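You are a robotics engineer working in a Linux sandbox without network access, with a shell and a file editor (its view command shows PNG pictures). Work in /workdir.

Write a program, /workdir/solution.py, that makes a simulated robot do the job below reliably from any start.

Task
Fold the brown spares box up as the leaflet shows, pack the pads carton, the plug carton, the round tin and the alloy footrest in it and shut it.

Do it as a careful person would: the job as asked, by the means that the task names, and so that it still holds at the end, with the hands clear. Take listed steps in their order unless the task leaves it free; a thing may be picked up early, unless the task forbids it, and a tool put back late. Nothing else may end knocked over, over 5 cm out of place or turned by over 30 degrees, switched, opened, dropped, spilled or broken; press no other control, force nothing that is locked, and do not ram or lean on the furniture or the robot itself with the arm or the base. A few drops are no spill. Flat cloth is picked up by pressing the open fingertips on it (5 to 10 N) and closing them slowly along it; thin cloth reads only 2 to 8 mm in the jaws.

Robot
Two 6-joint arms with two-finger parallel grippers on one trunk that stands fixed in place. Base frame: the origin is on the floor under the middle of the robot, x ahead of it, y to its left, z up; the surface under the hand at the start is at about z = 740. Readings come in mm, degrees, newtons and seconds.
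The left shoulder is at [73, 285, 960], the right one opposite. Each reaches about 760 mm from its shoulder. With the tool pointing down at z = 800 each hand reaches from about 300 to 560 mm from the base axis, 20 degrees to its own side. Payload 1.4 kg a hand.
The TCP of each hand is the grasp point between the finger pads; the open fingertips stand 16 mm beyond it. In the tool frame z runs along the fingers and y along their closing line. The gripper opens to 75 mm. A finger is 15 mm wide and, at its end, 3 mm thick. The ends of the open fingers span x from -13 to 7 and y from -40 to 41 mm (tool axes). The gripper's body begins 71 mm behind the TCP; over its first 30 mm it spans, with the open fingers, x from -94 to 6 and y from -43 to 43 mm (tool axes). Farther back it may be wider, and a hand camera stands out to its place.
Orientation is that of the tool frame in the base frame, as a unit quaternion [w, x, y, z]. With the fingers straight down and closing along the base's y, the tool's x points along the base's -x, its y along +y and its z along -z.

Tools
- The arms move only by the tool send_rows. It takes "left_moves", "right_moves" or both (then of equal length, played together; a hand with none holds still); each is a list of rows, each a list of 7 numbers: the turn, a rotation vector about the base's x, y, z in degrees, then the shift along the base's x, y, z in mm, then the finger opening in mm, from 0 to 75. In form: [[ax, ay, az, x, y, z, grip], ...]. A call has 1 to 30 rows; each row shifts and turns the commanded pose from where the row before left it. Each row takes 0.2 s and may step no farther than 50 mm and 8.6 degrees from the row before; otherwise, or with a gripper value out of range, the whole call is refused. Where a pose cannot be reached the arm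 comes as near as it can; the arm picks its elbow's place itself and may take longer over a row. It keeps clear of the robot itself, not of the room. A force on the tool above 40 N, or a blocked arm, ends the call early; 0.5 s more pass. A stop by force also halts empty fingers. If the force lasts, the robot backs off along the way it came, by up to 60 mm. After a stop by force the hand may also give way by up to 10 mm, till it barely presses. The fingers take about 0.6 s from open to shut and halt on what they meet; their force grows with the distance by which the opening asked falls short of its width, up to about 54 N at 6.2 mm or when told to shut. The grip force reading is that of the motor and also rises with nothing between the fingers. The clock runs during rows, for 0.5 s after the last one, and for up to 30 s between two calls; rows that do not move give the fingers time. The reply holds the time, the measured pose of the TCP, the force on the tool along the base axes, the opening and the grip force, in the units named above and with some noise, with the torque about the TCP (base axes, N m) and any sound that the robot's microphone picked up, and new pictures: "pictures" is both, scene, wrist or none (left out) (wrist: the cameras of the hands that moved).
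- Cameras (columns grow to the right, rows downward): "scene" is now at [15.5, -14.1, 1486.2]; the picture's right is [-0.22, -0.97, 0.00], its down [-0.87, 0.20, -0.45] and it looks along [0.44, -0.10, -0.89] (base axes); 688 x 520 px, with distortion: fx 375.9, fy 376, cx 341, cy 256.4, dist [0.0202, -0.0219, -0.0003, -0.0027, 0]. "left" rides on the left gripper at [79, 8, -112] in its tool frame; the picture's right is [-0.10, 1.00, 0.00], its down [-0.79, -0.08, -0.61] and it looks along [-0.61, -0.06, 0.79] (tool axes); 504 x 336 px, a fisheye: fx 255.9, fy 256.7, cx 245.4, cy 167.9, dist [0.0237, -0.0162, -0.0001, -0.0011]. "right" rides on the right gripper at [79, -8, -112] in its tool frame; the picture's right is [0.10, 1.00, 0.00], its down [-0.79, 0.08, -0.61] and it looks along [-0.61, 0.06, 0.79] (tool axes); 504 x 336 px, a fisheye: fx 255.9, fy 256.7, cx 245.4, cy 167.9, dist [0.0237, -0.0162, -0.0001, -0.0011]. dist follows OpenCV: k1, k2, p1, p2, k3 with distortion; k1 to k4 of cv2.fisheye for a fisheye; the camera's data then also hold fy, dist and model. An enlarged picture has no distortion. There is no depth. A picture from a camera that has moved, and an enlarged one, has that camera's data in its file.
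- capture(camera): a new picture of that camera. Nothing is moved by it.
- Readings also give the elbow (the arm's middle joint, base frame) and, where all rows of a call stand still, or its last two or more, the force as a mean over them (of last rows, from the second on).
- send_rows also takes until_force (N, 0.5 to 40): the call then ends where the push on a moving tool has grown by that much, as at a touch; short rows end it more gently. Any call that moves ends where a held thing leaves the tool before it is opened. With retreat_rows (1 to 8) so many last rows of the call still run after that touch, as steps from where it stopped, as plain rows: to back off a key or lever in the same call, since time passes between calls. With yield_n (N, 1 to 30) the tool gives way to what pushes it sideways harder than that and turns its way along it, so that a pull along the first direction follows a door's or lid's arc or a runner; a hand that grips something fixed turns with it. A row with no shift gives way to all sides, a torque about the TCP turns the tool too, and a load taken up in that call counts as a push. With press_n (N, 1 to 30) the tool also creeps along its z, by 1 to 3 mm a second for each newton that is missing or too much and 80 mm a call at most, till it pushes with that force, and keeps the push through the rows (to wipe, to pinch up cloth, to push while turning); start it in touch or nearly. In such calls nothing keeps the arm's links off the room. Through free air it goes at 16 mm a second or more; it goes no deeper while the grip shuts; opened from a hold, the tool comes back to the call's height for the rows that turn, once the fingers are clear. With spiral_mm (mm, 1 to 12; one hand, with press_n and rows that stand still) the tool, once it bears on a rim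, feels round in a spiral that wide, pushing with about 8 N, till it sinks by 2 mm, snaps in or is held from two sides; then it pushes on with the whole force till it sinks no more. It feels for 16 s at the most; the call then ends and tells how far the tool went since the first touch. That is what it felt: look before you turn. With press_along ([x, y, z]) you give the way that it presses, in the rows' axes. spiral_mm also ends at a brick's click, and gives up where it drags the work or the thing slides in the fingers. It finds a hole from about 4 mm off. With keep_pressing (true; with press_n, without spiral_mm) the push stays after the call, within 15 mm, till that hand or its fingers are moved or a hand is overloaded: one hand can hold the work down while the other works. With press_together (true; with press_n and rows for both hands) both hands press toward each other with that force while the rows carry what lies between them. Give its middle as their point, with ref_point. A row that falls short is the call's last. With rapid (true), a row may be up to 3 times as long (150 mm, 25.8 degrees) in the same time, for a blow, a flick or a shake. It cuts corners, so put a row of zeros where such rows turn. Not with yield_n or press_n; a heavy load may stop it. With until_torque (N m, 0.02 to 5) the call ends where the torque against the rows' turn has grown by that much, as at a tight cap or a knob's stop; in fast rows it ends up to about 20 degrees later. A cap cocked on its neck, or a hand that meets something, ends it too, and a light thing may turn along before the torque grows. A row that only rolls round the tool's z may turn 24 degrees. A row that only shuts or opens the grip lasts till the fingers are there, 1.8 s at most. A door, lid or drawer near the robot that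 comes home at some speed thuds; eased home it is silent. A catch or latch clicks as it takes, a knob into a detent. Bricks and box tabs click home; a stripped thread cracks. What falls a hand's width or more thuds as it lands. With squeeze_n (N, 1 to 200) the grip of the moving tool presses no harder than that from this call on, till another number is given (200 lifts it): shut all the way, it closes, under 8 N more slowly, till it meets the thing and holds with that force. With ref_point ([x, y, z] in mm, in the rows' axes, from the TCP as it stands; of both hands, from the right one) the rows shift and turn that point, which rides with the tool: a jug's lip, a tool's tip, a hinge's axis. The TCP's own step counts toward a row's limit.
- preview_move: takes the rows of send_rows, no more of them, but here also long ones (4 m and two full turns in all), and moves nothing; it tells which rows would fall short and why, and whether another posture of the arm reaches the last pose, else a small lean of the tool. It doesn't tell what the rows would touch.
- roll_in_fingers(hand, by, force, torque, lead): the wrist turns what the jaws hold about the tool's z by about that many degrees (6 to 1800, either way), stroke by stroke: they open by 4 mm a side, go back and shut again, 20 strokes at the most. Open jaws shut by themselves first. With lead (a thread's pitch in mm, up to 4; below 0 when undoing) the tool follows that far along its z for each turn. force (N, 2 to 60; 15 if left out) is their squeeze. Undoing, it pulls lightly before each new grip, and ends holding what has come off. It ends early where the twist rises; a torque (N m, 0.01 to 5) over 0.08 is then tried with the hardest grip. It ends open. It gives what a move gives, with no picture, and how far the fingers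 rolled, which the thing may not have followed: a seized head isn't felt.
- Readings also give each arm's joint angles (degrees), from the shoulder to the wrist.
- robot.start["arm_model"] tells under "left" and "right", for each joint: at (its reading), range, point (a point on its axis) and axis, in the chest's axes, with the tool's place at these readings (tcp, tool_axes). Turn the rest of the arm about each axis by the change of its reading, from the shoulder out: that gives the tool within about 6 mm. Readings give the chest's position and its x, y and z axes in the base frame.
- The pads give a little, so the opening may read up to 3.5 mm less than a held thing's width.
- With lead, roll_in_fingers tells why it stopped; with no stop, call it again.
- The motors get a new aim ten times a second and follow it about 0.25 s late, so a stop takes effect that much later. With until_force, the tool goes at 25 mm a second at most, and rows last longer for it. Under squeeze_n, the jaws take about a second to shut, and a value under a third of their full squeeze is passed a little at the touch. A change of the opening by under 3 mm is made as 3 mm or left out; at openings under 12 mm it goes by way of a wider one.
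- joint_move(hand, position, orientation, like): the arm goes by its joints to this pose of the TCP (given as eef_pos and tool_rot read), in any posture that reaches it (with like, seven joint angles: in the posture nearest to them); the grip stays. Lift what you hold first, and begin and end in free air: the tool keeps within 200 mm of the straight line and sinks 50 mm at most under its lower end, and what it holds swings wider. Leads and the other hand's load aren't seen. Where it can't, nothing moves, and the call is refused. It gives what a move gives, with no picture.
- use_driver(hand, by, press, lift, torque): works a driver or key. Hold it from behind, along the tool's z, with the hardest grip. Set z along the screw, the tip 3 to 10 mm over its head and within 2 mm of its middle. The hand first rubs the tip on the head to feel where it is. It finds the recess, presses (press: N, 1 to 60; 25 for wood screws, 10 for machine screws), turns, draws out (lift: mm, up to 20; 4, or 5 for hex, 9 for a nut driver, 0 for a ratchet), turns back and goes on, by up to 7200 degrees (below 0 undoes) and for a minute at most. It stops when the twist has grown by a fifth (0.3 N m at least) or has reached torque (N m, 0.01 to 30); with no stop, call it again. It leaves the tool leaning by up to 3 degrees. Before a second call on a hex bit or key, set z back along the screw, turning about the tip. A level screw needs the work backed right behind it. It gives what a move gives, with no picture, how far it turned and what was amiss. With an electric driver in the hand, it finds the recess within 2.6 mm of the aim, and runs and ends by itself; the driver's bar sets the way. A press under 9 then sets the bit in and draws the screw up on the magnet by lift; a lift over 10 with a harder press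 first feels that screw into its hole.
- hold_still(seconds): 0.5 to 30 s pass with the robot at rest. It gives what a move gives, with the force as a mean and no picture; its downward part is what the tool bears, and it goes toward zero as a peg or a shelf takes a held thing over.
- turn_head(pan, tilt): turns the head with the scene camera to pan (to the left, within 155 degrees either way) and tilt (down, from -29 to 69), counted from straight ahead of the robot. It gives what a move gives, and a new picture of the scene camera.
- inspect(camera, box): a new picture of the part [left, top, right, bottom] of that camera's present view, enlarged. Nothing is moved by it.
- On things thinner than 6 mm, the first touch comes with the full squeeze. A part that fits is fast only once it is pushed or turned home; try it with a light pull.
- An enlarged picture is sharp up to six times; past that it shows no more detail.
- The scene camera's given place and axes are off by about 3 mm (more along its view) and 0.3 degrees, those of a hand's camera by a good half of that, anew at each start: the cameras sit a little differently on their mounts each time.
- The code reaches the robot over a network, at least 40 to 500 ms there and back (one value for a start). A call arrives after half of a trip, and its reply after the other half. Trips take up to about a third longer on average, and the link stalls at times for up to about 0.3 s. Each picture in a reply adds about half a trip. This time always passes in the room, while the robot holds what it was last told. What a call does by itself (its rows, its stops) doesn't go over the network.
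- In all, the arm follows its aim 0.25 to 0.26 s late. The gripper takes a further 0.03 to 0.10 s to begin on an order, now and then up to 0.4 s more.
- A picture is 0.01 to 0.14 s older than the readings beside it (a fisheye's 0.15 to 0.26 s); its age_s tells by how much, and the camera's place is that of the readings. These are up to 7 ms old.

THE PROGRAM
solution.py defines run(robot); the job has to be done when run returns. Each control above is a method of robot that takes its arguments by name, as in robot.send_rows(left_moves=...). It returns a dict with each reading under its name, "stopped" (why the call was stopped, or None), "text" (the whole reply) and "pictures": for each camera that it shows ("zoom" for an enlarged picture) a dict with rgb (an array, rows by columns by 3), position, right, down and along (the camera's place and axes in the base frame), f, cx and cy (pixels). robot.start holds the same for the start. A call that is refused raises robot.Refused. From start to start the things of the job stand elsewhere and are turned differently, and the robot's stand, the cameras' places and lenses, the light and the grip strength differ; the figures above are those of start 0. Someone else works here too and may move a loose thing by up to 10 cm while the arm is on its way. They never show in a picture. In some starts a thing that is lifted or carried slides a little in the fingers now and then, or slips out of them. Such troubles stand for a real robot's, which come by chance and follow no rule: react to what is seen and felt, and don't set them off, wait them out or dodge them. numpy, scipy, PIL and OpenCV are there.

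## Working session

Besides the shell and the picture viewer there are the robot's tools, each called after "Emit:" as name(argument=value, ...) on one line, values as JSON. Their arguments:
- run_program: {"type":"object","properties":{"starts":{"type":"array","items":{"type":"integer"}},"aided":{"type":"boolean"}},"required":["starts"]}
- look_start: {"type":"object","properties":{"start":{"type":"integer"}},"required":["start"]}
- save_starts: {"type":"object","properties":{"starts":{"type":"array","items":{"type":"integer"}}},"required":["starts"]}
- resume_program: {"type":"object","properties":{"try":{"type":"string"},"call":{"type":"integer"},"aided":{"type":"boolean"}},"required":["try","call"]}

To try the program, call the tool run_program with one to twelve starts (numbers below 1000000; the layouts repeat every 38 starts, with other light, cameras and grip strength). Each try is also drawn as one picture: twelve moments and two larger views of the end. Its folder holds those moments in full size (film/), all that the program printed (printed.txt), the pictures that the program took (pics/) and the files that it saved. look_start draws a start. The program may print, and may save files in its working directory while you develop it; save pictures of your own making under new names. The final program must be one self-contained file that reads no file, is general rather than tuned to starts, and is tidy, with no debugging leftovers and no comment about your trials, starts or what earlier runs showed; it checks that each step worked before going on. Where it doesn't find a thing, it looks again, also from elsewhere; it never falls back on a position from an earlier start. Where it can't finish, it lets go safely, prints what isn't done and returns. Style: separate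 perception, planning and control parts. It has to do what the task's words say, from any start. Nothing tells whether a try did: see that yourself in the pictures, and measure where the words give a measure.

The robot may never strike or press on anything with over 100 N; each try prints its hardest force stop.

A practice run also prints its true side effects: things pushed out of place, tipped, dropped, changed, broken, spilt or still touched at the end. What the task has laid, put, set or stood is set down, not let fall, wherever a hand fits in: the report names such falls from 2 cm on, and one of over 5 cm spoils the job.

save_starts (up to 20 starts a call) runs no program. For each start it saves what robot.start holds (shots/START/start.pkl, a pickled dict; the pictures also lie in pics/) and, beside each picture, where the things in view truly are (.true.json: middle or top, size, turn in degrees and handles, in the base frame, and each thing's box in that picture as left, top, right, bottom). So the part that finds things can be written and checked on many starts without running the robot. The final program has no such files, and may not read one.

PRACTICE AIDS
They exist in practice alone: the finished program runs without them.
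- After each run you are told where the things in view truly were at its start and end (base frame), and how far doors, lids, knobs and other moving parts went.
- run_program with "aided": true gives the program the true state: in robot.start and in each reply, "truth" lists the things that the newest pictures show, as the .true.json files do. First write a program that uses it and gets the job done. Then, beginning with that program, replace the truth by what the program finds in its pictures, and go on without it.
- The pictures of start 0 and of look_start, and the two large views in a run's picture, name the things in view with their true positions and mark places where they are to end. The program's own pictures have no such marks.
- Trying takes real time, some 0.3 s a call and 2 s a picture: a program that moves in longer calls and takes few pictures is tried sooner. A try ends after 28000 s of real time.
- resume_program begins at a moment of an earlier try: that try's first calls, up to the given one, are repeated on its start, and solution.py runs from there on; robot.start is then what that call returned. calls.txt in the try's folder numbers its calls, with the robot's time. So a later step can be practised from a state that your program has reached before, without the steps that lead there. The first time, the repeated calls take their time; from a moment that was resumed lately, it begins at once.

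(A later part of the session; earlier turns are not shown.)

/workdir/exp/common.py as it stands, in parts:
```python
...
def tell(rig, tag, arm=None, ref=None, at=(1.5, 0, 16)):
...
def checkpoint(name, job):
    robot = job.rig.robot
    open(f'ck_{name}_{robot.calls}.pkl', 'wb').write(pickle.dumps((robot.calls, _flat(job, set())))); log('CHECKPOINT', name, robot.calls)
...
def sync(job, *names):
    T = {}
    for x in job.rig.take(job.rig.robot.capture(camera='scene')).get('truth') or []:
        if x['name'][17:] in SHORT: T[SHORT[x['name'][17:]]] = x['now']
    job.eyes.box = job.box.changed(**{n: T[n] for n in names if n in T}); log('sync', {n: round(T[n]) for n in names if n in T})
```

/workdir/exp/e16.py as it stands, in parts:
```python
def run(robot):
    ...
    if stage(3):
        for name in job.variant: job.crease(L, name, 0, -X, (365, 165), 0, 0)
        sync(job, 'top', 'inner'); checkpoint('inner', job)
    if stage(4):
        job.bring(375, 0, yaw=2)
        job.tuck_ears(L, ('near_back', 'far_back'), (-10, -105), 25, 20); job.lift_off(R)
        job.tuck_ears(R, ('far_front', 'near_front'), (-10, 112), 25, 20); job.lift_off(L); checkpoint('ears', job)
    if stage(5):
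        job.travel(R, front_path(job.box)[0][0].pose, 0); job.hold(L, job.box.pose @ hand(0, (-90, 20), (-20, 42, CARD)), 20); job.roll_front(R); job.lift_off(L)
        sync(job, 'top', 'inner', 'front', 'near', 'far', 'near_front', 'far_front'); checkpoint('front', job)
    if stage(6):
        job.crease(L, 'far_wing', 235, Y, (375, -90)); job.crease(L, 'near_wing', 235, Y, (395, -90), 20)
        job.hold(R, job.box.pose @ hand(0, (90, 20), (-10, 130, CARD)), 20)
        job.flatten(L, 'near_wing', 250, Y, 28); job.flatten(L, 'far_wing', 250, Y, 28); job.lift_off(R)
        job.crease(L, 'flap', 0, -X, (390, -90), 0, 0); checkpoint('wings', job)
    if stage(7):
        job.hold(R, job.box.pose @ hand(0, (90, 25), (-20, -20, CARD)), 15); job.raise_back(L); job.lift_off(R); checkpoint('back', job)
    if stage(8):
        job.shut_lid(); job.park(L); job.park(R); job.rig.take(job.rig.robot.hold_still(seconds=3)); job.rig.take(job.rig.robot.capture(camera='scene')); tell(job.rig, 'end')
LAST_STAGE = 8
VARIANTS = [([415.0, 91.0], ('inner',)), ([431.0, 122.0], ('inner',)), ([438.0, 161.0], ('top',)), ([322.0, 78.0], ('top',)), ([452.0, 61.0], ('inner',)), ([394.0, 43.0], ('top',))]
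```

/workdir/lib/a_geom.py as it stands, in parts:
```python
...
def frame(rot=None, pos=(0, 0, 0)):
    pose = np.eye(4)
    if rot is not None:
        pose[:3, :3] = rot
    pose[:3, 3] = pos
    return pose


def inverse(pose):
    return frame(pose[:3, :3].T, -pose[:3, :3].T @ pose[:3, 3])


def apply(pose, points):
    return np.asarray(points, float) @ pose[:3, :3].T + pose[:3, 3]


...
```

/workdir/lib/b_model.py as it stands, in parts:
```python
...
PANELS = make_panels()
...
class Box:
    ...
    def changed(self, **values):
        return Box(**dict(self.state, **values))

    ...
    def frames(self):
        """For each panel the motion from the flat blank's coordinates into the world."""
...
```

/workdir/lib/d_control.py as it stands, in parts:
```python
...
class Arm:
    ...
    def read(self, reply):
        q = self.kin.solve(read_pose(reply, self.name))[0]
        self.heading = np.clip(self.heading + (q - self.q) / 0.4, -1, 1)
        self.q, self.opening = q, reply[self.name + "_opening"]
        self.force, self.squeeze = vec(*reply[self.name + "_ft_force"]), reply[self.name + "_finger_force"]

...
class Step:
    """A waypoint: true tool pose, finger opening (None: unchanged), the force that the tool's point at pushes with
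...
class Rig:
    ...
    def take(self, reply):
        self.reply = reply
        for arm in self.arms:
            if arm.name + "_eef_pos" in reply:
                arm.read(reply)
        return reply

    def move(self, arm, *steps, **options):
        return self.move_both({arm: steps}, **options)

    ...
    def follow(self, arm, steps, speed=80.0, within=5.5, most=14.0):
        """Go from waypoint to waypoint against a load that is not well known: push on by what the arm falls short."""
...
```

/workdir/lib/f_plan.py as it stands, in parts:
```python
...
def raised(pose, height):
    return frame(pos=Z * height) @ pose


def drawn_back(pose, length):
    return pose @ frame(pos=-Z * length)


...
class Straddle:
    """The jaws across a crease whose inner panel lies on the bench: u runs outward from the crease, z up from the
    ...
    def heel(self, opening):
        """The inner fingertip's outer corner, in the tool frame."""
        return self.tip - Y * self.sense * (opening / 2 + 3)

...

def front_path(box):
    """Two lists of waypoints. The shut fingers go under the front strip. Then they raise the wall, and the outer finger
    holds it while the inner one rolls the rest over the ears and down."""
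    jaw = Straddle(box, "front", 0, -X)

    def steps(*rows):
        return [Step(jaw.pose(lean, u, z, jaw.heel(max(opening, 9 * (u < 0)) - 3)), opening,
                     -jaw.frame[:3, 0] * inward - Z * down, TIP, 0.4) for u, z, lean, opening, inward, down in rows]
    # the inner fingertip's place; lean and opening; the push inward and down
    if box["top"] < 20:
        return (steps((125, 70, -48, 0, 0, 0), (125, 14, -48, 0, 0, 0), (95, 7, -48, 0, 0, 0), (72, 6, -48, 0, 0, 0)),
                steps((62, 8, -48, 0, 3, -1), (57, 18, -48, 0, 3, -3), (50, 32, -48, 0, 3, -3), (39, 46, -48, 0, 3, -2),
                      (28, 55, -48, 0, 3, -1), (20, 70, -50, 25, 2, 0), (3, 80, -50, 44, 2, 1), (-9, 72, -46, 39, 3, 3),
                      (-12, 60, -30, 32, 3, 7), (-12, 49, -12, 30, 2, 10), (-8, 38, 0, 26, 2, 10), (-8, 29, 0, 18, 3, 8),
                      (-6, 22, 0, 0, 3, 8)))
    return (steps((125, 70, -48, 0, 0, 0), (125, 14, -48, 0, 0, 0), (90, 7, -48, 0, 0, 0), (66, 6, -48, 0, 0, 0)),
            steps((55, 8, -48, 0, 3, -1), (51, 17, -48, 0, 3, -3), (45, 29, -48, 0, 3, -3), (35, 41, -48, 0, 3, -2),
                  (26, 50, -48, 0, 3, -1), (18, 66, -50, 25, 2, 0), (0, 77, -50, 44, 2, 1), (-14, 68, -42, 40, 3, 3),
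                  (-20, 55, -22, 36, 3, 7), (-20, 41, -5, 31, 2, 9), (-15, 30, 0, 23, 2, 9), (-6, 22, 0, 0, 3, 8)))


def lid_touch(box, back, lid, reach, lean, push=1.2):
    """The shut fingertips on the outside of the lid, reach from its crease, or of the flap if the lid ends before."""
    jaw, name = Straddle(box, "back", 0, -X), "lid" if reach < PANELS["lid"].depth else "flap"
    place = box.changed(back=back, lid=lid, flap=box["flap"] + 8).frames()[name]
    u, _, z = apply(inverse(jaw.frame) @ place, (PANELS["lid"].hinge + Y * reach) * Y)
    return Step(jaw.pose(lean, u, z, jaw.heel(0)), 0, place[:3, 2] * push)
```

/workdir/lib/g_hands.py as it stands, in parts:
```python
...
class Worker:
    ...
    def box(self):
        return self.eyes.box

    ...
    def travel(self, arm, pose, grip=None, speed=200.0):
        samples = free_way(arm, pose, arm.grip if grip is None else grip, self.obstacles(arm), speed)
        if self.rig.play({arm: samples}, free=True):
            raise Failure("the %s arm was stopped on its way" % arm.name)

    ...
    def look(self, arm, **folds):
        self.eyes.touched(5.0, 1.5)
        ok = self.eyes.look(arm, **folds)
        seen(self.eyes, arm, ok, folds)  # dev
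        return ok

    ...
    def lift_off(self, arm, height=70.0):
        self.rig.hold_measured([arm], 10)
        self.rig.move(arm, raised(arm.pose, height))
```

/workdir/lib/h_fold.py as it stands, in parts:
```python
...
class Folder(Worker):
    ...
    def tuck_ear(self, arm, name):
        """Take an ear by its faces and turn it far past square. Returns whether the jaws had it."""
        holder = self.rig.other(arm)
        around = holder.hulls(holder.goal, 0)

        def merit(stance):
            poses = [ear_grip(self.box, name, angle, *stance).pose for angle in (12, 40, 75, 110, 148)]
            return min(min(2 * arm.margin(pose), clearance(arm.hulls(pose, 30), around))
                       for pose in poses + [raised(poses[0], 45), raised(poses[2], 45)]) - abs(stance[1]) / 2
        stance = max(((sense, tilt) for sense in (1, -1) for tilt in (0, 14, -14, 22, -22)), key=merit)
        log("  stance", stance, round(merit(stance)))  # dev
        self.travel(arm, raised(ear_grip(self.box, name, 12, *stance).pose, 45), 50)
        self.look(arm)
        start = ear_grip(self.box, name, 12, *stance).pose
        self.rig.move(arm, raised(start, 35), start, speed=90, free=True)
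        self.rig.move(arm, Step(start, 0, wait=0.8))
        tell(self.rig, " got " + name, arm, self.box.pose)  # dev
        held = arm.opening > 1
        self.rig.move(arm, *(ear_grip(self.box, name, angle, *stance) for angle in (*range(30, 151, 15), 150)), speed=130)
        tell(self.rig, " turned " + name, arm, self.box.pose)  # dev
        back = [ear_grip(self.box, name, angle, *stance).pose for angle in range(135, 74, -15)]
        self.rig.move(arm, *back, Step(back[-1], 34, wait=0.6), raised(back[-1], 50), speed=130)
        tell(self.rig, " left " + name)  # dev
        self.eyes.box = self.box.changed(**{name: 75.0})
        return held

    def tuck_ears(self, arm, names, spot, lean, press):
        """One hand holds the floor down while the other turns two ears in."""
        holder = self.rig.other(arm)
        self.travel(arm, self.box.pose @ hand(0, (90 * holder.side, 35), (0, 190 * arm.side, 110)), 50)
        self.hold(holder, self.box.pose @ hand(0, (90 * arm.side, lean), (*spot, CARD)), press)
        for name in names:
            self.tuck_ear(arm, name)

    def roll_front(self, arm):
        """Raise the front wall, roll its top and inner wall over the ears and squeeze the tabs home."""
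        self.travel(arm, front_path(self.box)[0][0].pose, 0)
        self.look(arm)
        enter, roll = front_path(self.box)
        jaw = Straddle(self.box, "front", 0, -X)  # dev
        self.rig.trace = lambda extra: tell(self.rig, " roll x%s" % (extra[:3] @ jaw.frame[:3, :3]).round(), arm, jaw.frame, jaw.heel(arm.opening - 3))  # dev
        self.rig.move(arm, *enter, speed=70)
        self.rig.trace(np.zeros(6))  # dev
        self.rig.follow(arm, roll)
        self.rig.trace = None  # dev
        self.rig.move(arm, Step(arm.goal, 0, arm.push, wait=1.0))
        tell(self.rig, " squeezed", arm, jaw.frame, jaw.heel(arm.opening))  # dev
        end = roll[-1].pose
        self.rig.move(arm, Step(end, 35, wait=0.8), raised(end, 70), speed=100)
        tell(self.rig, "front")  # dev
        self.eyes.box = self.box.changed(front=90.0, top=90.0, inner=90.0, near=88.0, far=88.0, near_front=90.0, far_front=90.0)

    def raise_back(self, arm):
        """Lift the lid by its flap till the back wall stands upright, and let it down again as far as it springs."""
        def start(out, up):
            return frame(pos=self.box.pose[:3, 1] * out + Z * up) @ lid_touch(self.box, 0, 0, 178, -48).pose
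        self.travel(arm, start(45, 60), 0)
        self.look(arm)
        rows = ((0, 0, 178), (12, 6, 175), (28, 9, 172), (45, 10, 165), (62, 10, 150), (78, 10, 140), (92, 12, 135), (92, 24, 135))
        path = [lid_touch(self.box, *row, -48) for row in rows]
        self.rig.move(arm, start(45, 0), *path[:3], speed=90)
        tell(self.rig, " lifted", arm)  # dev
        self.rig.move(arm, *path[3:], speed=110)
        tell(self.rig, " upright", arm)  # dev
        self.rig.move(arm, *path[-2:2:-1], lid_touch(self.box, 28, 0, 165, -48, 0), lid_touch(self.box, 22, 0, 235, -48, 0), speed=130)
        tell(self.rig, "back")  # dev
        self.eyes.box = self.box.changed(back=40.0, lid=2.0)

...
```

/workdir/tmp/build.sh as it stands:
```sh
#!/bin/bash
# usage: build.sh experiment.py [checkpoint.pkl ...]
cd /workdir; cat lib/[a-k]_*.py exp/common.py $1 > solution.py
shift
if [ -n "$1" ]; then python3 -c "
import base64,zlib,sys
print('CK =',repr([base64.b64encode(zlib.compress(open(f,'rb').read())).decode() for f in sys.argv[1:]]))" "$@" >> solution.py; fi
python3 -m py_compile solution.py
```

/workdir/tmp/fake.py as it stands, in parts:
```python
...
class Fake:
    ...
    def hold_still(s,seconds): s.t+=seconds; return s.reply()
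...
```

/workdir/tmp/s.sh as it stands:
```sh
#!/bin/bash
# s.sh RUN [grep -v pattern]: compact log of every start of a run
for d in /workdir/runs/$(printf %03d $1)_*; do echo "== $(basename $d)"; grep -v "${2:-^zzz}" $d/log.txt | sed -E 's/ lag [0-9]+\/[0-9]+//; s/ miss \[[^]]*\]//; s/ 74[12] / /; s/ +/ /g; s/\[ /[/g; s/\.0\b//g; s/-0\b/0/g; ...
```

```bash
cd /workdir && grep -h -A1 "bent 5" runs/049_start{19,23,35}/log.txt | grep -oE "bent 5[0-9]|(far|near)(_wing)?=[0-9]+" | tr '\n' ' '; echo; python3 - <<'EOF'
s=open('lib/f_plan.py').read()
a=s.index('def front_path'); b=s.index('def lid_touch')
s=s[:a]+'''def front_path(box, wall=68):
    """Three lists of waypoints: the shut fingers go under the front strip; they raise the wall; the inner finger rolls
    the strip over the ears, which draws the sides upright, and down."""
    jaw = Straddle(box, "front", 0, -X)

    def step(u, z, lean, opening, inward, down):
        pose = jaw.pose(lean, u, z, jaw.heel(max(opening, 9 * (u < 0)) - 3))
        return Step(pose, opening, -jaw.frame[:3, 0] * inward - Z * down, jaw.heel(opening), 0.4)

    def on_inner(front, top, inner, reach):
        place = box.changed(front=front, top=top, inner=inner).frames()["inner"]
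        return apply(inverse(jaw.frame) @ place, PANELS["inner"].hinge * Y - Y * reach)[::2]
    bend = box["inner"] + 10
    # the inner fingertip's place; lean and opening; the push inward and down
    enter = (125, 70, -48, 0, 0, 0), (125, 14, -48, 0, 0, 0), (95, 7, -48, 0, 0, 0), (72, 6, -48, 0, 0, 0)
    rise = ((62, 8, -48, 0, 3, -1), (57, 18, -48, 0, 3, -3), (50, 32, -48, 0, 3, -3), (39, 46, -48, 0, 3, -2),
            (28, 55, -48, 0, 3, -1))
    roll = ((*on_inner(58, 3, bend, 18), -48, 0, 2, -1), (*on_inner(56, 4, bend, 41), -48, 52, 2, -1),
            (*on_inner(wall - 4, 6, bend + 14, 40), -44, 52, 2, 2), (*on_inner(wall, 8, 92, 38), -30, 52, 2, 5),
            (*on_inner(wall, 10, 172 - wall, 38), -18, 52, 1, 8), (*on_inner(wall, 10, 180 - wall, 38), -10, 52, 1, 12),
            (-21, 47, -5, 50, 2, 13), (-24, 40, 0, 44, 3, 13), (-23, 31, 0, 35, 3, 12), (-18, 23, 0, 22, 3, 9),
            (-6, 19, 0, 0, 3, 8))
    return [[step(*row) for row in rows] for rows in (enter, rise, roll)]


'''+s[b:]
open('lib/f_plan.py','w').write(s)
s=open('lib/h_fold.py').read()
a=s.index('    def roll_front'); b=s.index('    def raise_back')
s=s[:a]+'''    def roll_front(self, arm, wall=68):
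        """Raise the front wall, roll its top and inner wall over the ears and squeeze the tabs home."""
        flat = self.box["front"] < 20
        enter, rise, roll = front_path(self.box, wall)
        self.travel(arm, enter[0].pose if flat else raised(rise[2].pose, 60) @ frame(pos=-Z * 30), 0)
        self.look(arm)
        enter, rise, roll = front_path(self.box, wall)
        jaw = Straddle(self.box, "front", 0, -X)  # dev
        self.rig.trace = lambda extra: tell(self.rig, " x%s" % (extra[:3] @ jaw.frame[:3, :3]).round(), arm, jaw.frame, jaw.heel(arm.opening - 3))  # dev
        if flat:
            self.rig.move(arm, *enter, speed=70)
            self.rig.move(arm, *rise, speed=80)
        else:
            self.rig.move(arm, drawn_back(rise[3].pose, 25), *rise[3:], speed=80)
        self.rig.trace(np.zeros(6))  # dev
        self.rig.follow(arm, roll, within=4.5)
        self.rig.trace = None  # dev
        self.rig.move(arm, Step(arm.goal, 0, arm.push, wait=1.0))
        tell(self.rig, " squeezed", arm, jaw.frame, jaw.heel(arm.opening))  # dev
        end = roll[-1].pose
        self.rig.move(arm, Step(end, 0, -Z * 22, wait=1.6), squeeze_n=12)
        tell(self.rig, " pushed", arm, jaw.frame, jaw.heel(arm.opening))  # dev
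        self.rig.move(arm, Step(end, 35, wait=0.8), raised(end, 70), speed=100, squeeze_n=200)
        tell(self.rig, "front")  # dev
        self.eyes.box = self.box.changed(front=90.0, top=90.0, inner=90.0, near=88.0, far=88.0, near_front=90.0, far_front=90.0)

'''+s[b:]
open('lib/h_fold.py','w').write(s)
s=open('exp/e16.py').read()
s=s.replace("""job.roll_front(R); job.lift_off(L)
        sync(job, 'top', 'inner', 'front', 'near', 'far', 'near_front', 'far_front'); checkpoint('front', job)""","""
        for wall in (68, 60):
            job.roll_front(R, wall); sync(job, 'top', 'inner', 'front', 'near', 'far', 'near_front', 'far_front')
            if job.box['front'] > 85: break
        job.lift_off(L); checkpoint('front', job)""").replace("LAST_STAGE = 8","LAST_STAGE = 5")
open('exp/e16.py','w').write(s)
EOF
tmp/build.sh exp/e16.py runs/049_start23/ck_ears_229.pkl && python3 tmp/fake.py 23
```

```text
bent 58 far=140 far=76 bent 52 near=134 near=72 bent 58 far=140 far=76 bent 58 far_wing=142 far_wing=69 bent 58 far=140 far=74 bent 50 near=132 near=70 
dry run ended: t 44 calls 26 pics 3
```

```bash
cd /workdir && python3 - <<'EOF'
s=open('lib/h_fold.py').read()
s=s.replace('''        tell(self.rig, " turned " + name, arm, self.box.pose)  # dev
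''','''        tell(self.rig, " turned " + name, arm, self.box.pose)  # dev
        if getattr(self, 'dwell', 0): self.rig.take(self.rig.robot.hold_still(seconds=self.dwell)); tell(self.rig, " dwelt")  # dev
''')
open('lib/h_fold.py','w').write(s)
s=open('exp/e16.py').read()
s=s.replace("""job.lift_off(L); checkpoint('front', job)""","""job.lift_off(L); checkpoint('front', job)
        job.dwell = 25; job.tuck_ears(L, ('near_back',), (-10, -20), 25, 20); job.lift_off(R); tell(job.rig, 'creep')""")
open('exp/e16.py','w').write(s)
EOF
tmp/build.sh exp/e16.py runs/049_start23/ck_ears_229.pkl && python3 tmp/fake.py 23
```

```text
dry run ended: t 100 calls 38 pics 3
```

Emit:
resume_program(try="049_start23", call=229, aided=true)

```text
start 23: the program crashed; ended at 683 s after 57 calls; force stops 1, the hardest at 40 N; side effects: spares box is still touched; picture: runs/050_start23/film.png
truly, at the start (base frame, mm): brown spares box middle [452.0, 61.0, 741.0], turned -5.0 degrees; pads carton middle [259.0, -254.0, 750.0], turned 86.0 degrees; brown spares box inside top [452.0, 62.0, 743.0], turned -5.0 degrees; plug carton middle [587.0, -304.0, 750.0], turned -89.0 degrees; round tin middle [416.0, -264.0, 750.0], turned -146.0 degrees; alloy footrest middle [343.0, -297.0, 750.0], turned -91.0 degrees; brown spares box left front ear middle [325.0, -42.0, 741.0], turned to -0.0 degrees (shut 90.0, open 0.0); brown spares box left side middle [334.0, 70.0, 741.0], turned to 0.0 degrees (shut 90.0, open 0.0); brown spares box front wall middle [443.0, -52.0, 741.0], turned to -0.0 degrees (shut 90.0, open 0.0); brown spares box wall top middle [440.0, -82.0, 741.0], turned to -0.0 degrees (shut 90.0, open 0.0); brown spares box left back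 ear middle [344.0, 182.0, 741.0], turned to 0.0 degrees (shut 90.0, open 0.0); brown spares box inner wall middle [438.0, -111.0, 741.0], turned to -0.0 degrees (shut 90.0, open 0.0); brown spares box back wall middle [461.0, 173.0, 741.0], turned to -0.0 degrees (shut 90.0, open 0.0); brown spares box right front ear middle [560.0, -61.0, 741.0], turned to -0.0 degrees (shut 90.0, open 0.0); brown spares box right side middle [570.0, 51.0, 741.0], turned to 0.0 degrees (shut 90.0, open 0.0); brown spares box left lid wing middle [363.0, 293.0, 741.0], turned to 0.0 degrees (shut 90.0, open 0.0)
truly, at the end (base frame, mm): brown spares box middle [380.0, 3.0, 741.0], turned 1.0 degrees; pads carton middle [259.0, -254.0, 750.0], turned 86.0 degrees; brown spares box inside top [380.0, 5.0, 743.0], turned 1.0 degrees; plug carton middle [587.0, -304.0, 750.0], turned -89.0 degrees; round tin middle [416.0, -264.0, 750.0], turned -146.0 degrees; alloy footrest middle [343.0, -297.0, 750.0], turned -91.0 degrees; brown spares box left back ear middle [310.0, 91.0, 774.0], turned to 79.2 degrees (shut 90.0, open 0.0); brown spares box back wall middle [378.0, 116.0, 741.0], turned to 0.0 degrees (shut 90.0, open 0.0); brown spares box inner wall middle [382.0, -131.0, 785.0], turned to 84.5 degrees (shut 90.0, open 0.0); brown spares box left side middle [283.0, 2.0, 768.0], turned to 77.7 degrees (shut 90.0, open 0.0); brown spares box left front ear middle [312.0, -86.0, 774.0], turned to 79.7 degrees (shut 90.0, open 0.0); brown spares box front wall middle [381.0, -109.0, 749.0], turned to 17.2 degrees (shut 90.0, open 0.0); brown spares box right front ear middle [450.0, -85.0, 774.0], turned to 79.4 degrees (shut 90.0, open 0.0); brown spares box wall top middle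 [382.0, -137.0, 759.0], turned to 10.2 degrees (shut 90.0, open 0.0); brown spares box right back ear middle [449.0, 97.0, 773.0], turned to 70.6 degrees (shut 90.0, open 0.0); brown spares box right side middle [477.0, 4.0, 768.0], turned to 77.5 degrees (shut 90.0, open 0.0)
truly, parts that move: brown spares box left front ear turns from 90 (shut) to 0 (open) degrees: -0 at the start, -17.4 to 149.8 on the way, 79.7 at the end; brown spares box left side turns from 90 (shut) to 0 (open) degrees: 0 at the start, 0 to 145 on the way, 77.7 at the end; brown spares box front wall turns from 90 (shut) to 0 (open) degrees: -0 at the start, -0.5 to 62.8 on the way, 17.2 at the end; brown spares box wall top turns from 90 (shut) to 0 (open) degrees: -0 at the start, -0.8 to 25.6 on the way, 10.2 at the end; brown spares box left back ear turns from 90 (shut) to 0 (open) degrees: 0 at the start, -17.6 to 150.5 on the way, 79.2 at the end; brown spares box inner wall turns from 90 (shut) to 0 (open) degrees: -0 at the start, -0.1 to 154.3 on the way, 84.5 at the end; brown spares box back wall turns from 90 (shut) to 0 (open) degrees: -0 at the start, -0.6 to 1 on the way, 0 at the end; brown spares box right front ear turns from 90 (shut) to 0 (open) degrees: -0 at the start, -15.2 to 149 on the way, 79.4 at the end
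Traceback (most recent call last):
  File "solution.py", line 1517, in run
    job.lift_off(L); checkpoint('front', job)
    ~~~~~~~~~~~~^^^
  File "solution.py", line 1200, in lift_off
    self.rig.hold_measured([arm], 10)
    ~~~~~~~~~~~~~~~~~~~~~~^^^^^^^^^^^
  File "solution.py", line 841, in hold_measured
    like=list(self.reply[arm.name + "_joint angles"])))
              ~~~~~~~~~~^^^^^^^^^^^^^^^^^^^^^^^^^^^^
KeyError: 'left_joint angles'
```

```bash
cd /workdir; tmp/s.sh 50 | sed -E 's/ gF [0-9]+//; s/ rot \[[^]]*\]//; s/^\[[0-9.]+\] //'
```

```text
== 050_start23
restored 229 581.4 581.4
hold l g 0 tip [-25 41 2] off [-4 -1 -1] F [0 4 23] | (380 4 1 0) near_back=79 inner=46 near=82 far_back=72 far=82 near_front=79 far_front=76 
 look r True n 70 sup 0.89 box 370 3 0.3 
x[0 0 0] r g 0 tip [26 -1 61] off [-2 -1 6] F [4 -4 -2] | inner=52 top=3 front=60 near_front=82 near=80 far_front=81 far=78 
x[0 0 0] r g 0 tip [22 1 75] off [-3 1 6] F [0 -2 -3] | inner=54 front=57 
x[0 -3 -2] r g 0 tip [22 1 75] off [-3 1 6] F [0 -1 -3]
x[0 -7 -5] r g 0 tip [22 1 75] off [-3 1 6] F [4 -1 -1]
x[0 -10 -7] r g 51.9 tip [18 6 93] off [0 7 4] F [2 1 0] | inner=60 top=4 front=50 far_front=79 near_front=80 
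x[0 -10 -8] r g 51.9 tip [18 6 92] off [0 6 3] F [4 0 0]
x[-1 -10 -8] r g 51.9 tip [18 4 93] off [0 4 3] F [3 -2 1]
x[-1 -11 -8] r g 51.9 tip [-4 3 78] off [-1 3 -5] F [2 -2 2] | inner=84 top=9 front=52 
x[2 -7 -6] r g 51.9 tip [-4 1 78] off [-1 1 -5] F [1 0 1]
x[5 -3 -5] r g 52.1 tip [-11 -7 63] off [4 -7 -4] F [-3 -3 8] | inner=102 top=10 near_front=90 far_front=94 
x[4 -6 -4] r g 52.1 tip [-12 -7 62] off [3 -7 -4] F [-2 -4 8]
x[3 -10 -4] r g 52.1 tip [-15 -7 62] off [0 -7 -5] F [0 -2 8] | front=56 near_front=95 far_front=99 
x[3 -12 -3] r g 52.3 tip [-23 -7 58] off [-6 -7 1] F [-3 -2 11] | front=63 near_front=106 near=82 far_front=110 far=81 
x[4 -10 -3] r g 52.3 tip [-22 -6 58] off [-5 -6 1] F [-2 -1 13]
x[5 -8 -4] r g 52.3 tip [-20 -6 58] off [-3 -6 0] F [-3 -1 14] | front=62 near_front=104 far_front=109 
x[6 -7 -4] r g 52.3 tip [-18 -5 52] off [-1 -5 0] F [-2 0 18] | inner=110 front=60 near_front=106 near=90 far_front=112 far_back=71 far=90 
x[8 -10 -6] r g 52.3 tip [-17 -5 51] off [-1 -5 -1] F [-2 1 19] | near_front=105 far_front=110 
x[8 -10 -6] r g 52.3 tip [-17 -5 51] off [-1 -5 -1] F [0 2 19]
x[8 -10 -6] r g 49.4 tip [-19 -5 51] off [2 -5 4] F [-4 -3 21] | near_front=102 far_front=108 
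x[7 -9 -8] r g 49.4 tip [-19 -5 51] off [1 -5 4] F [-3 -2 21]
x[7 -8 -9] r g 49.4 tip [-20 -5 51] off [1 -5 4] F [-3 -3 24]
x[6 -8 -10] r g 44.1 tip [-21 -5 50] off [3 -5 10] F [-2 -4 26] | inner=111 top=9 
x[6 -8 -9] r g 44.1 tip [-22 -5 50] off [2 -5 10] F [0 -2 26] | near_front=103 
x[6 -9 -9] r g 44.1 tip [-22 -5 50] off [2 -5 10] F [2 -3 25] | far_front=110 
squeezed r g 0 tip [-13 -4 50] off [-9 -4 10] F [1 0 25] | front=58 near_front=92 far_front=97 
pushed r g 0 tip [-9 -8 44] off [-6 -8 25] F [-2 -1 36]
front | inner=66 near=82 front=33 near_front=80 far_front=80 far=85 top=0 
sync {'top': 2, 'inner': 66, 'front': 33, 'near': 82, 'far': 85, 'near_front': 80, 'far_front': 79}
 look r True n 66 sup 0.99 box 372 5 0.8 
x[0 0 0] r g 0 tip [24 4 61] off [-4 4 6] F [4 -3 -2] | inner=86 top=4 front=52 far_front=83 
x[0 0 0] r g 0 tip [15 2 70] off [-4 2 5] F [1 -2 -4] | inner=82 front=54 near_front=81 near=81 
x[1 -3 -1] r g 0 tip [15 2 70] off [-4 2 5] F [5 -1 -3]
x[1 -5 -1] r g 0 tip [16 2 70] off [-3 2 4] F [3 -1 -2]
x[2 -8 -2] r g 52.3 tip [4 2 86] off [0 2 5] F [1 0 6] | inner=102 top=6 front=21 far_front=79 near_front=80 
x[1 -8 -3] r g 52.3 tip [4 1 84] off [0 1 3] F [2 -1 6] | front=19 
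x[1 -6 -4] r g 52.3 tip [4 1 62] off [6 1 -10] F [-4 -3 5] | inner=118 far=82 front=0 
x[1 -3 -3] r g 52.3 tip [4 1 62] off [6 1 -10] F [-4 -4 4]
x[2 -2 -1] r g 52.3 tip [3 1 62] off [5 1 -9] F [-2 -4 2] | inner=119 
x[2 0 0] r g 52.3 tip [-1 -10 58] off [5 -10 -10] F [1 -3 0] | inner=110 front=7 top=4 
x[2 -3 2] r g 52.3 tip [-2 -9 62] off [4 -9 -6] F [2 -2 -2] | inner=107 front=11 
x[3 -6 1] r g 52.3 tip [-4 -8 64] off [3 -8 -4] F [4 -2 -2] | front=14 
x[3 -9 1] r g 52.5 tip [-2 -8 44] off [7 -8 -10] F [-6 -5 3] | inner=104 front=5 
x[2 -6 2] r g 52.5 tip [-4 -8 47] off [6 -8 -7] F [-6 -5 3] | front=8 
x[2 -7 3] r g 52.5 tip [-4 -8 48] off [5 -7 -6] F [-7 -5 2]
squeezed r g 8.4 tip [28 -9 40] off [17 -9 -8] F [-1 -6 4] | inner=114 top=3 front=0 
pushed r g 0 tip [7 -10 4] off [0 0 0] F [1 -1 1] | inner=154 top=26 STOP row 9 (right hand): F 40 N 
front | inner=85 near=78 front=17 top=10 far=78 
sync {'top': 10, 'inner': 84, 'front': 17, 'near': 78, 'far': 78, 'near_front': 80, 'far_front': 79}
```

```bash
cd /workdir && cat lib/c_vision.py
```

```text
# ======================================================================
# Perception: the box
# ======================================================================

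def in_polygon(points, polygon):
    x, y = points[:, :1], points[:, 1:2]
    a, b = polygon, np.roll(polygon, -1, 0)
    dy = np.where(b[:, 1] == a[:, 1], 1e-9, b[:, 1] - a[:, 1])
    crossing = ((a[:, 1] > y) != (b[:, 1] > y)) & (x < a[:, 0] + (y - a[:, 1]) * (b[:, 0] - a[:, 0]) / dy)
    return crossing.sum(1) % 2 == 1


def cut_edges(spacing=4.0):
    """Points along the blank's cut edges: panel, place and outward normal."""
    rows = []
    loops = [(n, p.outline, set(p.creases) | {len(p.outline) - 1}, 1) for n, p in enumerate(PANELS.values())]
    loops += [(0, slot, set(), -1) for slot in SLOTS]
    for n, loop, skip, sense in loops:
        for k, (a, b) in enumerate(zip(loop, np.roll(loop, -1, 0))):
            length = np.linalg.norm(b - a)
            if k in skip or length < 7:
                continue
            normal = vec(b[1] - a[1], a[0] - b[0]) / length
            if in_polygon(np.array([(a + b) / 2 + 0.1 * normal]), loop)[0]:
                normal = -normal
            for s in np.linspace(2.5, length - 2.5, int(length / spacing)):
                rows.append([n, *(a + (b - a) * s / length), *(sense * normal)])
    rows = np.array(rows)
    return rows[:, 0].astype(int), rows[:, 1:3], rows[:, 3:5]


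EDGE_PANEL, EDGE_POINT, EDGE_NORMAL = cut_edges()


def cast(frames, eye, points):
    """For rays from the eye through the points: the first panel met (-1: none) and how far along (1: at the point)."""
    nearest, which = np.full(len(points), np.inf), np.full(len(points), -1)
    for n, (name, panel) in enumerate(PANELS.items()):
        back = inverse(frames[name])
        start, ends = apply(back, eye), apply(back, points)
        level = CARD if start[2] > CARD / 2 else 0.0
        share = (level - start[2]) / np.where(ends[:, 2] == start[2], 1e-9, ends[:, 2] - start[2])
        hits = start[:2] + share[:, None] * (ends[:, :2] - start[:2])
        met = (share > 0) & (share < nearest) & in_polygon(hits, panel.outline)
        if panel.parent is None:
            met &= ~(in_polygon(hits, SLOTS[0]) | in_polygon(hits, SLOTS[1]))
        nearest[met], which[met] = share[met], n
    return which, nearest


def brownness(rgb):
    """High on the card, low on the bench, the robot and the leaflet."""
    r, g, b = cv2.split(cv2.GaussianBlur(rgb.astype(np.float32), (0, 0), 0.6))
    return (r - b) + 0.35 * g


def card_mask(rgb):
    r, g, b = cv2.split(cv2.GaussianBlur(rgb.astype(np.float32), (0, 0), 0.8))
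    total = r + g + b + 20
    warm = (r - b) / total
    warm -= np.median(warm)
    return (warm > 0.055) & (g > 0.66 * r) & (g < 1.02 * r) & (b > 0.3 * g) & (total > 110)


def top_view(view, image, x_range, y_range, z, scale):
    """The picture laid onto a level plane: rows along x, columns along y, scale px per mm."""
    xs, ys = np.meshgrid(np.arange(*x_range, 1 / scale), np.arange(*y_range, 1 / scale), indexing="ij")
    pixels = view.project(np.stack([xs, ys, np.full_like(xs, z)], -1))
    return view.sample(image, pixels), view.inside(pixels)


PLATE_SHADOW = 200.0


def find_blank(view):
    """Match the flat blank's outline at every turn. Returns the Box and the share of it that looks like card."""
    scale, x0, y0, half = 0.25, -300.0, -800.0, 100
    card, seen = top_view(view, card_mask(view.rgb).astype(np.float32), (x0, 1200), (y0, 1200), TABLE_Z + CARD, scale)
    seen[:int((PLATE_SHADOW - x0) * scale)] = False
    evidence = np.where(seen, 1.6 * card - 0.6, 0).astype(np.float32)
    best = None
    for yaw in np.arange(-180, 180, 2.0):
        shape = np.zeros((2 * half + 1, 2 * half + 1), np.float32)
        for panel in PANELS.values():
            corners = (panel.outline @ turn(Z, yaw)[:2, :2].T * scale + half)[:, ::-1]
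            cv2.fillPoly(shape, [np.round(corners * 16).astype(np.int32)], 1.0, shift=4)
        rim = cv2.dilate(shape, np.ones((7, 7))) - shape
        scores = cv2.matchTemplate(evidence, shape - rim, cv2.TM_CCORR)
        _, score, _, (col, row) = cv2.minMaxLoc(scores)
        if best is None or score > best[0]:
            patch = np.s_[row:row + 2 * half + 1, col:col + 2 * half + 1]
            share = (card[patch] * seen[patch] * shape).sum() / shape.sum()
            best = score, Box(x0 + (row + half) / scale, y0 + (col + half) / scale, yaw), share
    return best[1:]


class Fit:
    """Fits the box's cut edges to a picture. free: the box's unknowns with their spreads;
    camera: the spreads (mm, degrees) of the camera's own pose, if that is unknown too."""

    def __init__(self, view, box, free=None, camera=None, blocked=None, pivot=None, skip=()):
        self.view, self.start, self.blocked = view, box, blocked
        self.used = np.array([name not in skip for name in PANELS])[EDGE_PANEL]
        self.names = list(free or {})
        spreads = [free[name] for name in self.names]
        self.spreads = vec(*spreads, *(np.repeat(camera, 3) if camera else ()))
        self.values = np.zeros(len(self.spreads))
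        self.pivot = view.pose[:3, 3] if pivot is None else pivot
        self.image = brownness(view.rgb)
        self.support, self.count, self.errors = 0.0, 0, self.spreads

    def unpack(self, values):
        box = self.start.changed(**{n: self.start[n] + v for n, v in zip(self.names, values)})
        rest = values[len(self.names):]
        if len(rest) == 0:
            return box, self.view.pose
        return box, frame(pos=rest[:3]) @ about(self.pivot, rest[3:], 1.0) @ self.view.pose

    @staticmethod
    def place(box, panels, points):
        frames = np.array(list(box.frames().values()))[panels]
        return np.einsum("nij,nj->ni", frames[:, :3, :3], points) + frames[:, :3, 3]

    def outline(self, box, camera):
        """The edge points that show against the bench: panel, place on the blank, pixel, and normal in the picture."""
        frames, eye = box.frames(), camera[:3, 3]
        above = vec(*[apply(inverse(f), eye)[2] > CARD / 2 for f in frames.values()])
        local = np.c_[EDGE_POINT, CARD * above[EDGE_PANEL]]
        outward = np.c_[EDGE_NORMAL, np.zeros(len(local))]
        points = self.place(box, EDGE_PANEL, local)
        pixels = self.view.project(points, camera)
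        along = self.view.project(self.place(box, EDGE_PANEL, local + np.cross(outward, Z)), camera) - pixels
        across = self.view.project(self.place(box, EDGE_PANEL, local + outward), camera) - pixels
        normals = along[:, ::-1] * (1, -1) / np.maximum(np.linalg.norm(along, axis=1, keepdims=True), 1e-6)
        width = (normals * across).sum(1)
        normals *= np.sign(width)[:, None]
        ok = self.used & self.view.inside(pixels, 4) & (np.abs(width) > 0.25 * np.linalg.norm(along, axis=1))
        ok &= cast(frames, eye, self.place(box, EDGE_PANEL, local - outward))[0] == EDGE_PANEL
        for step in (1.0, 4.0):
            ok &= cast(frames, eye, self.place(box, EDGE_PANEL, local + step * outward))[0] < 0
        if self.blocked is not None:
            ok &= ~self.blocked(points, eye)
        return EDGE_PANEL[ok], local[ok], pixels[ok], normals[ok]

    def search(self, pixels, normals, reach):
        """Along each normal, the offset of the best step from card to bench, and its strength."""
        steps = np.arange(-reach - 2, reach + 2.01, 0.5)
        profile = self.view.sample(self.image, pixels[:, None] + steps[None, :, None] * normals[:, None])
        fall = profile[:, :-4] - profile[:, 4:]
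        offsets = steps[2:-2]
        best = np.argmax((fall * np.exp(-0.5 * (offsets / (1.2 * reach)) ** 2))[:, 1:-1], axis=1) + 1
        rows = np.arange(len(best))
        left, mid, right = fall[rows, best - 1], fall[rows, best], fall[rows, best + 1]
        shift = np.clip((left - right) / np.minimum(2 * (left - 2 * mid + right), -1e-6), -1, 1)
        return offsets[best] + 0.5 * shift, mid

    def locate(self, shift, angle):
        """The slide of the box on the bench, within these bounds, that lays its outline best on the picture's edges."""
        panels, local, pixels, normals = self.outline(self.start, self.view.pose)
        if len(panels) < 8:
            return np.eye(4)
        points, centre = self.place(self.start, panels, local), self.start.pose[:3, 3]
        width = 5.0 * self.view.focal[0] / np.median(np.linalg.norm(points - self.view.pose[:3, 3], axis=1))
        image = cv2.GaussianBlur(self.image, (0, 0), 0.3 * width)
        steps = np.arange(-shift, shift + 1, 4.0)
        slides = np.array([(x, y, 0) for x in steps for y in steps])
        best = None
        for yaw in np.arange(-angle, angle + 0.1, 1.5):
            pixels = self.view.project(apply(about(centre, Z, yaw), points[::2]) + slides[:, None])
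            fall = self.view.sample(image, pixels - width * normals[::2]) - self.view.sample(image, pixels + width * normals[::2])
            scores = (np.clip(fall, -10, 25) * self.view.inside(pixels, 2)).mean(1) - 0.01 * np.linalg.norm(slides, axis=1)
            if best is None or scores.max() > best[0]:
                best = scores.max(), frame(pos=slides[scores.argmax()]) @ about(centre, Z, yaw)
        return best[1]

    def scan(self, name, angles):
        """The fold of one crease at which the edges that hang on it fit best."""
        box, camera = self.unpack(self.values)
        self.used = np.isin(EDGE_PANEL, [list(PANELS).index(n) for n in carried(name)])
        scores = []
        for angle in angles:
            _, _, pixels, normals = self.outline(box.changed(**{name: angle}), camera)
            strength = self.search(pixels, normals, 2.5)[1] if len(pixels) else np.zeros(0)
            scores.append(np.clip(strength - 8, -8, 20).sum())
        return float(angles[np.argmax(scores)])

    def run(self, reach):
        """Refine, starting with a search of reach pixels to either side."""
        while True:
            box, camera = self.unpack(self.values)
            panels, local, pixels, normals = self.outline(box, camera)
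            if len(panels) < 8:
                self.support, self.count = 0.0, 0
                break
            offsets, strength = self.search(pixels, normals, reach)
            strong = strength > max(6.0, 0.25 * np.percentile(strength, 80))
            slopes = []
            for nudge in 0.05 * np.eye(len(self.values)):
                other, eye = self.unpack(self.values + nudge)
                slopes.append(((self.view.project(self.place(other, panels, local), eye) - pixels) * normals).sum(1))
            slopes, step = np.array(slopes).T / 0.05, np.zeros(len(self.values))
            for width in (0.6, 0.35, 0.25, 0.25):
                misses = offsets - slopes @ step
                weights = strong / (1 + (misses / (width * reach)) ** 2) ** 2 / max(1.0, 0.25 * reach) ** 2
                normal = slopes.T @ (weights[:, None] * slopes) + np.diag(self.spreads ** -2.0)
                step = np.linalg.solve(normal, slopes.T @ (weights * offsets) - self.values / self.spreads ** 2)
            self.values = self.values + step
            self.cov = np.linalg.inv(normal)
            self.errors = np.sqrt(np.diag(self.cov))
            self.good = strong & (np.abs(offsets - slopes @ step) < 1.5)
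            self.panels, self.pixels = panels, pixels + offsets[:, None] * normals
            self.support, self.count = self.good.mean(), int(self.good.sum())
            if reach <= 3:
                break
            reach = max(3.0, 0.65 * reach)
        self.box, self.camera = self.unpack(self.values)
        return self
```

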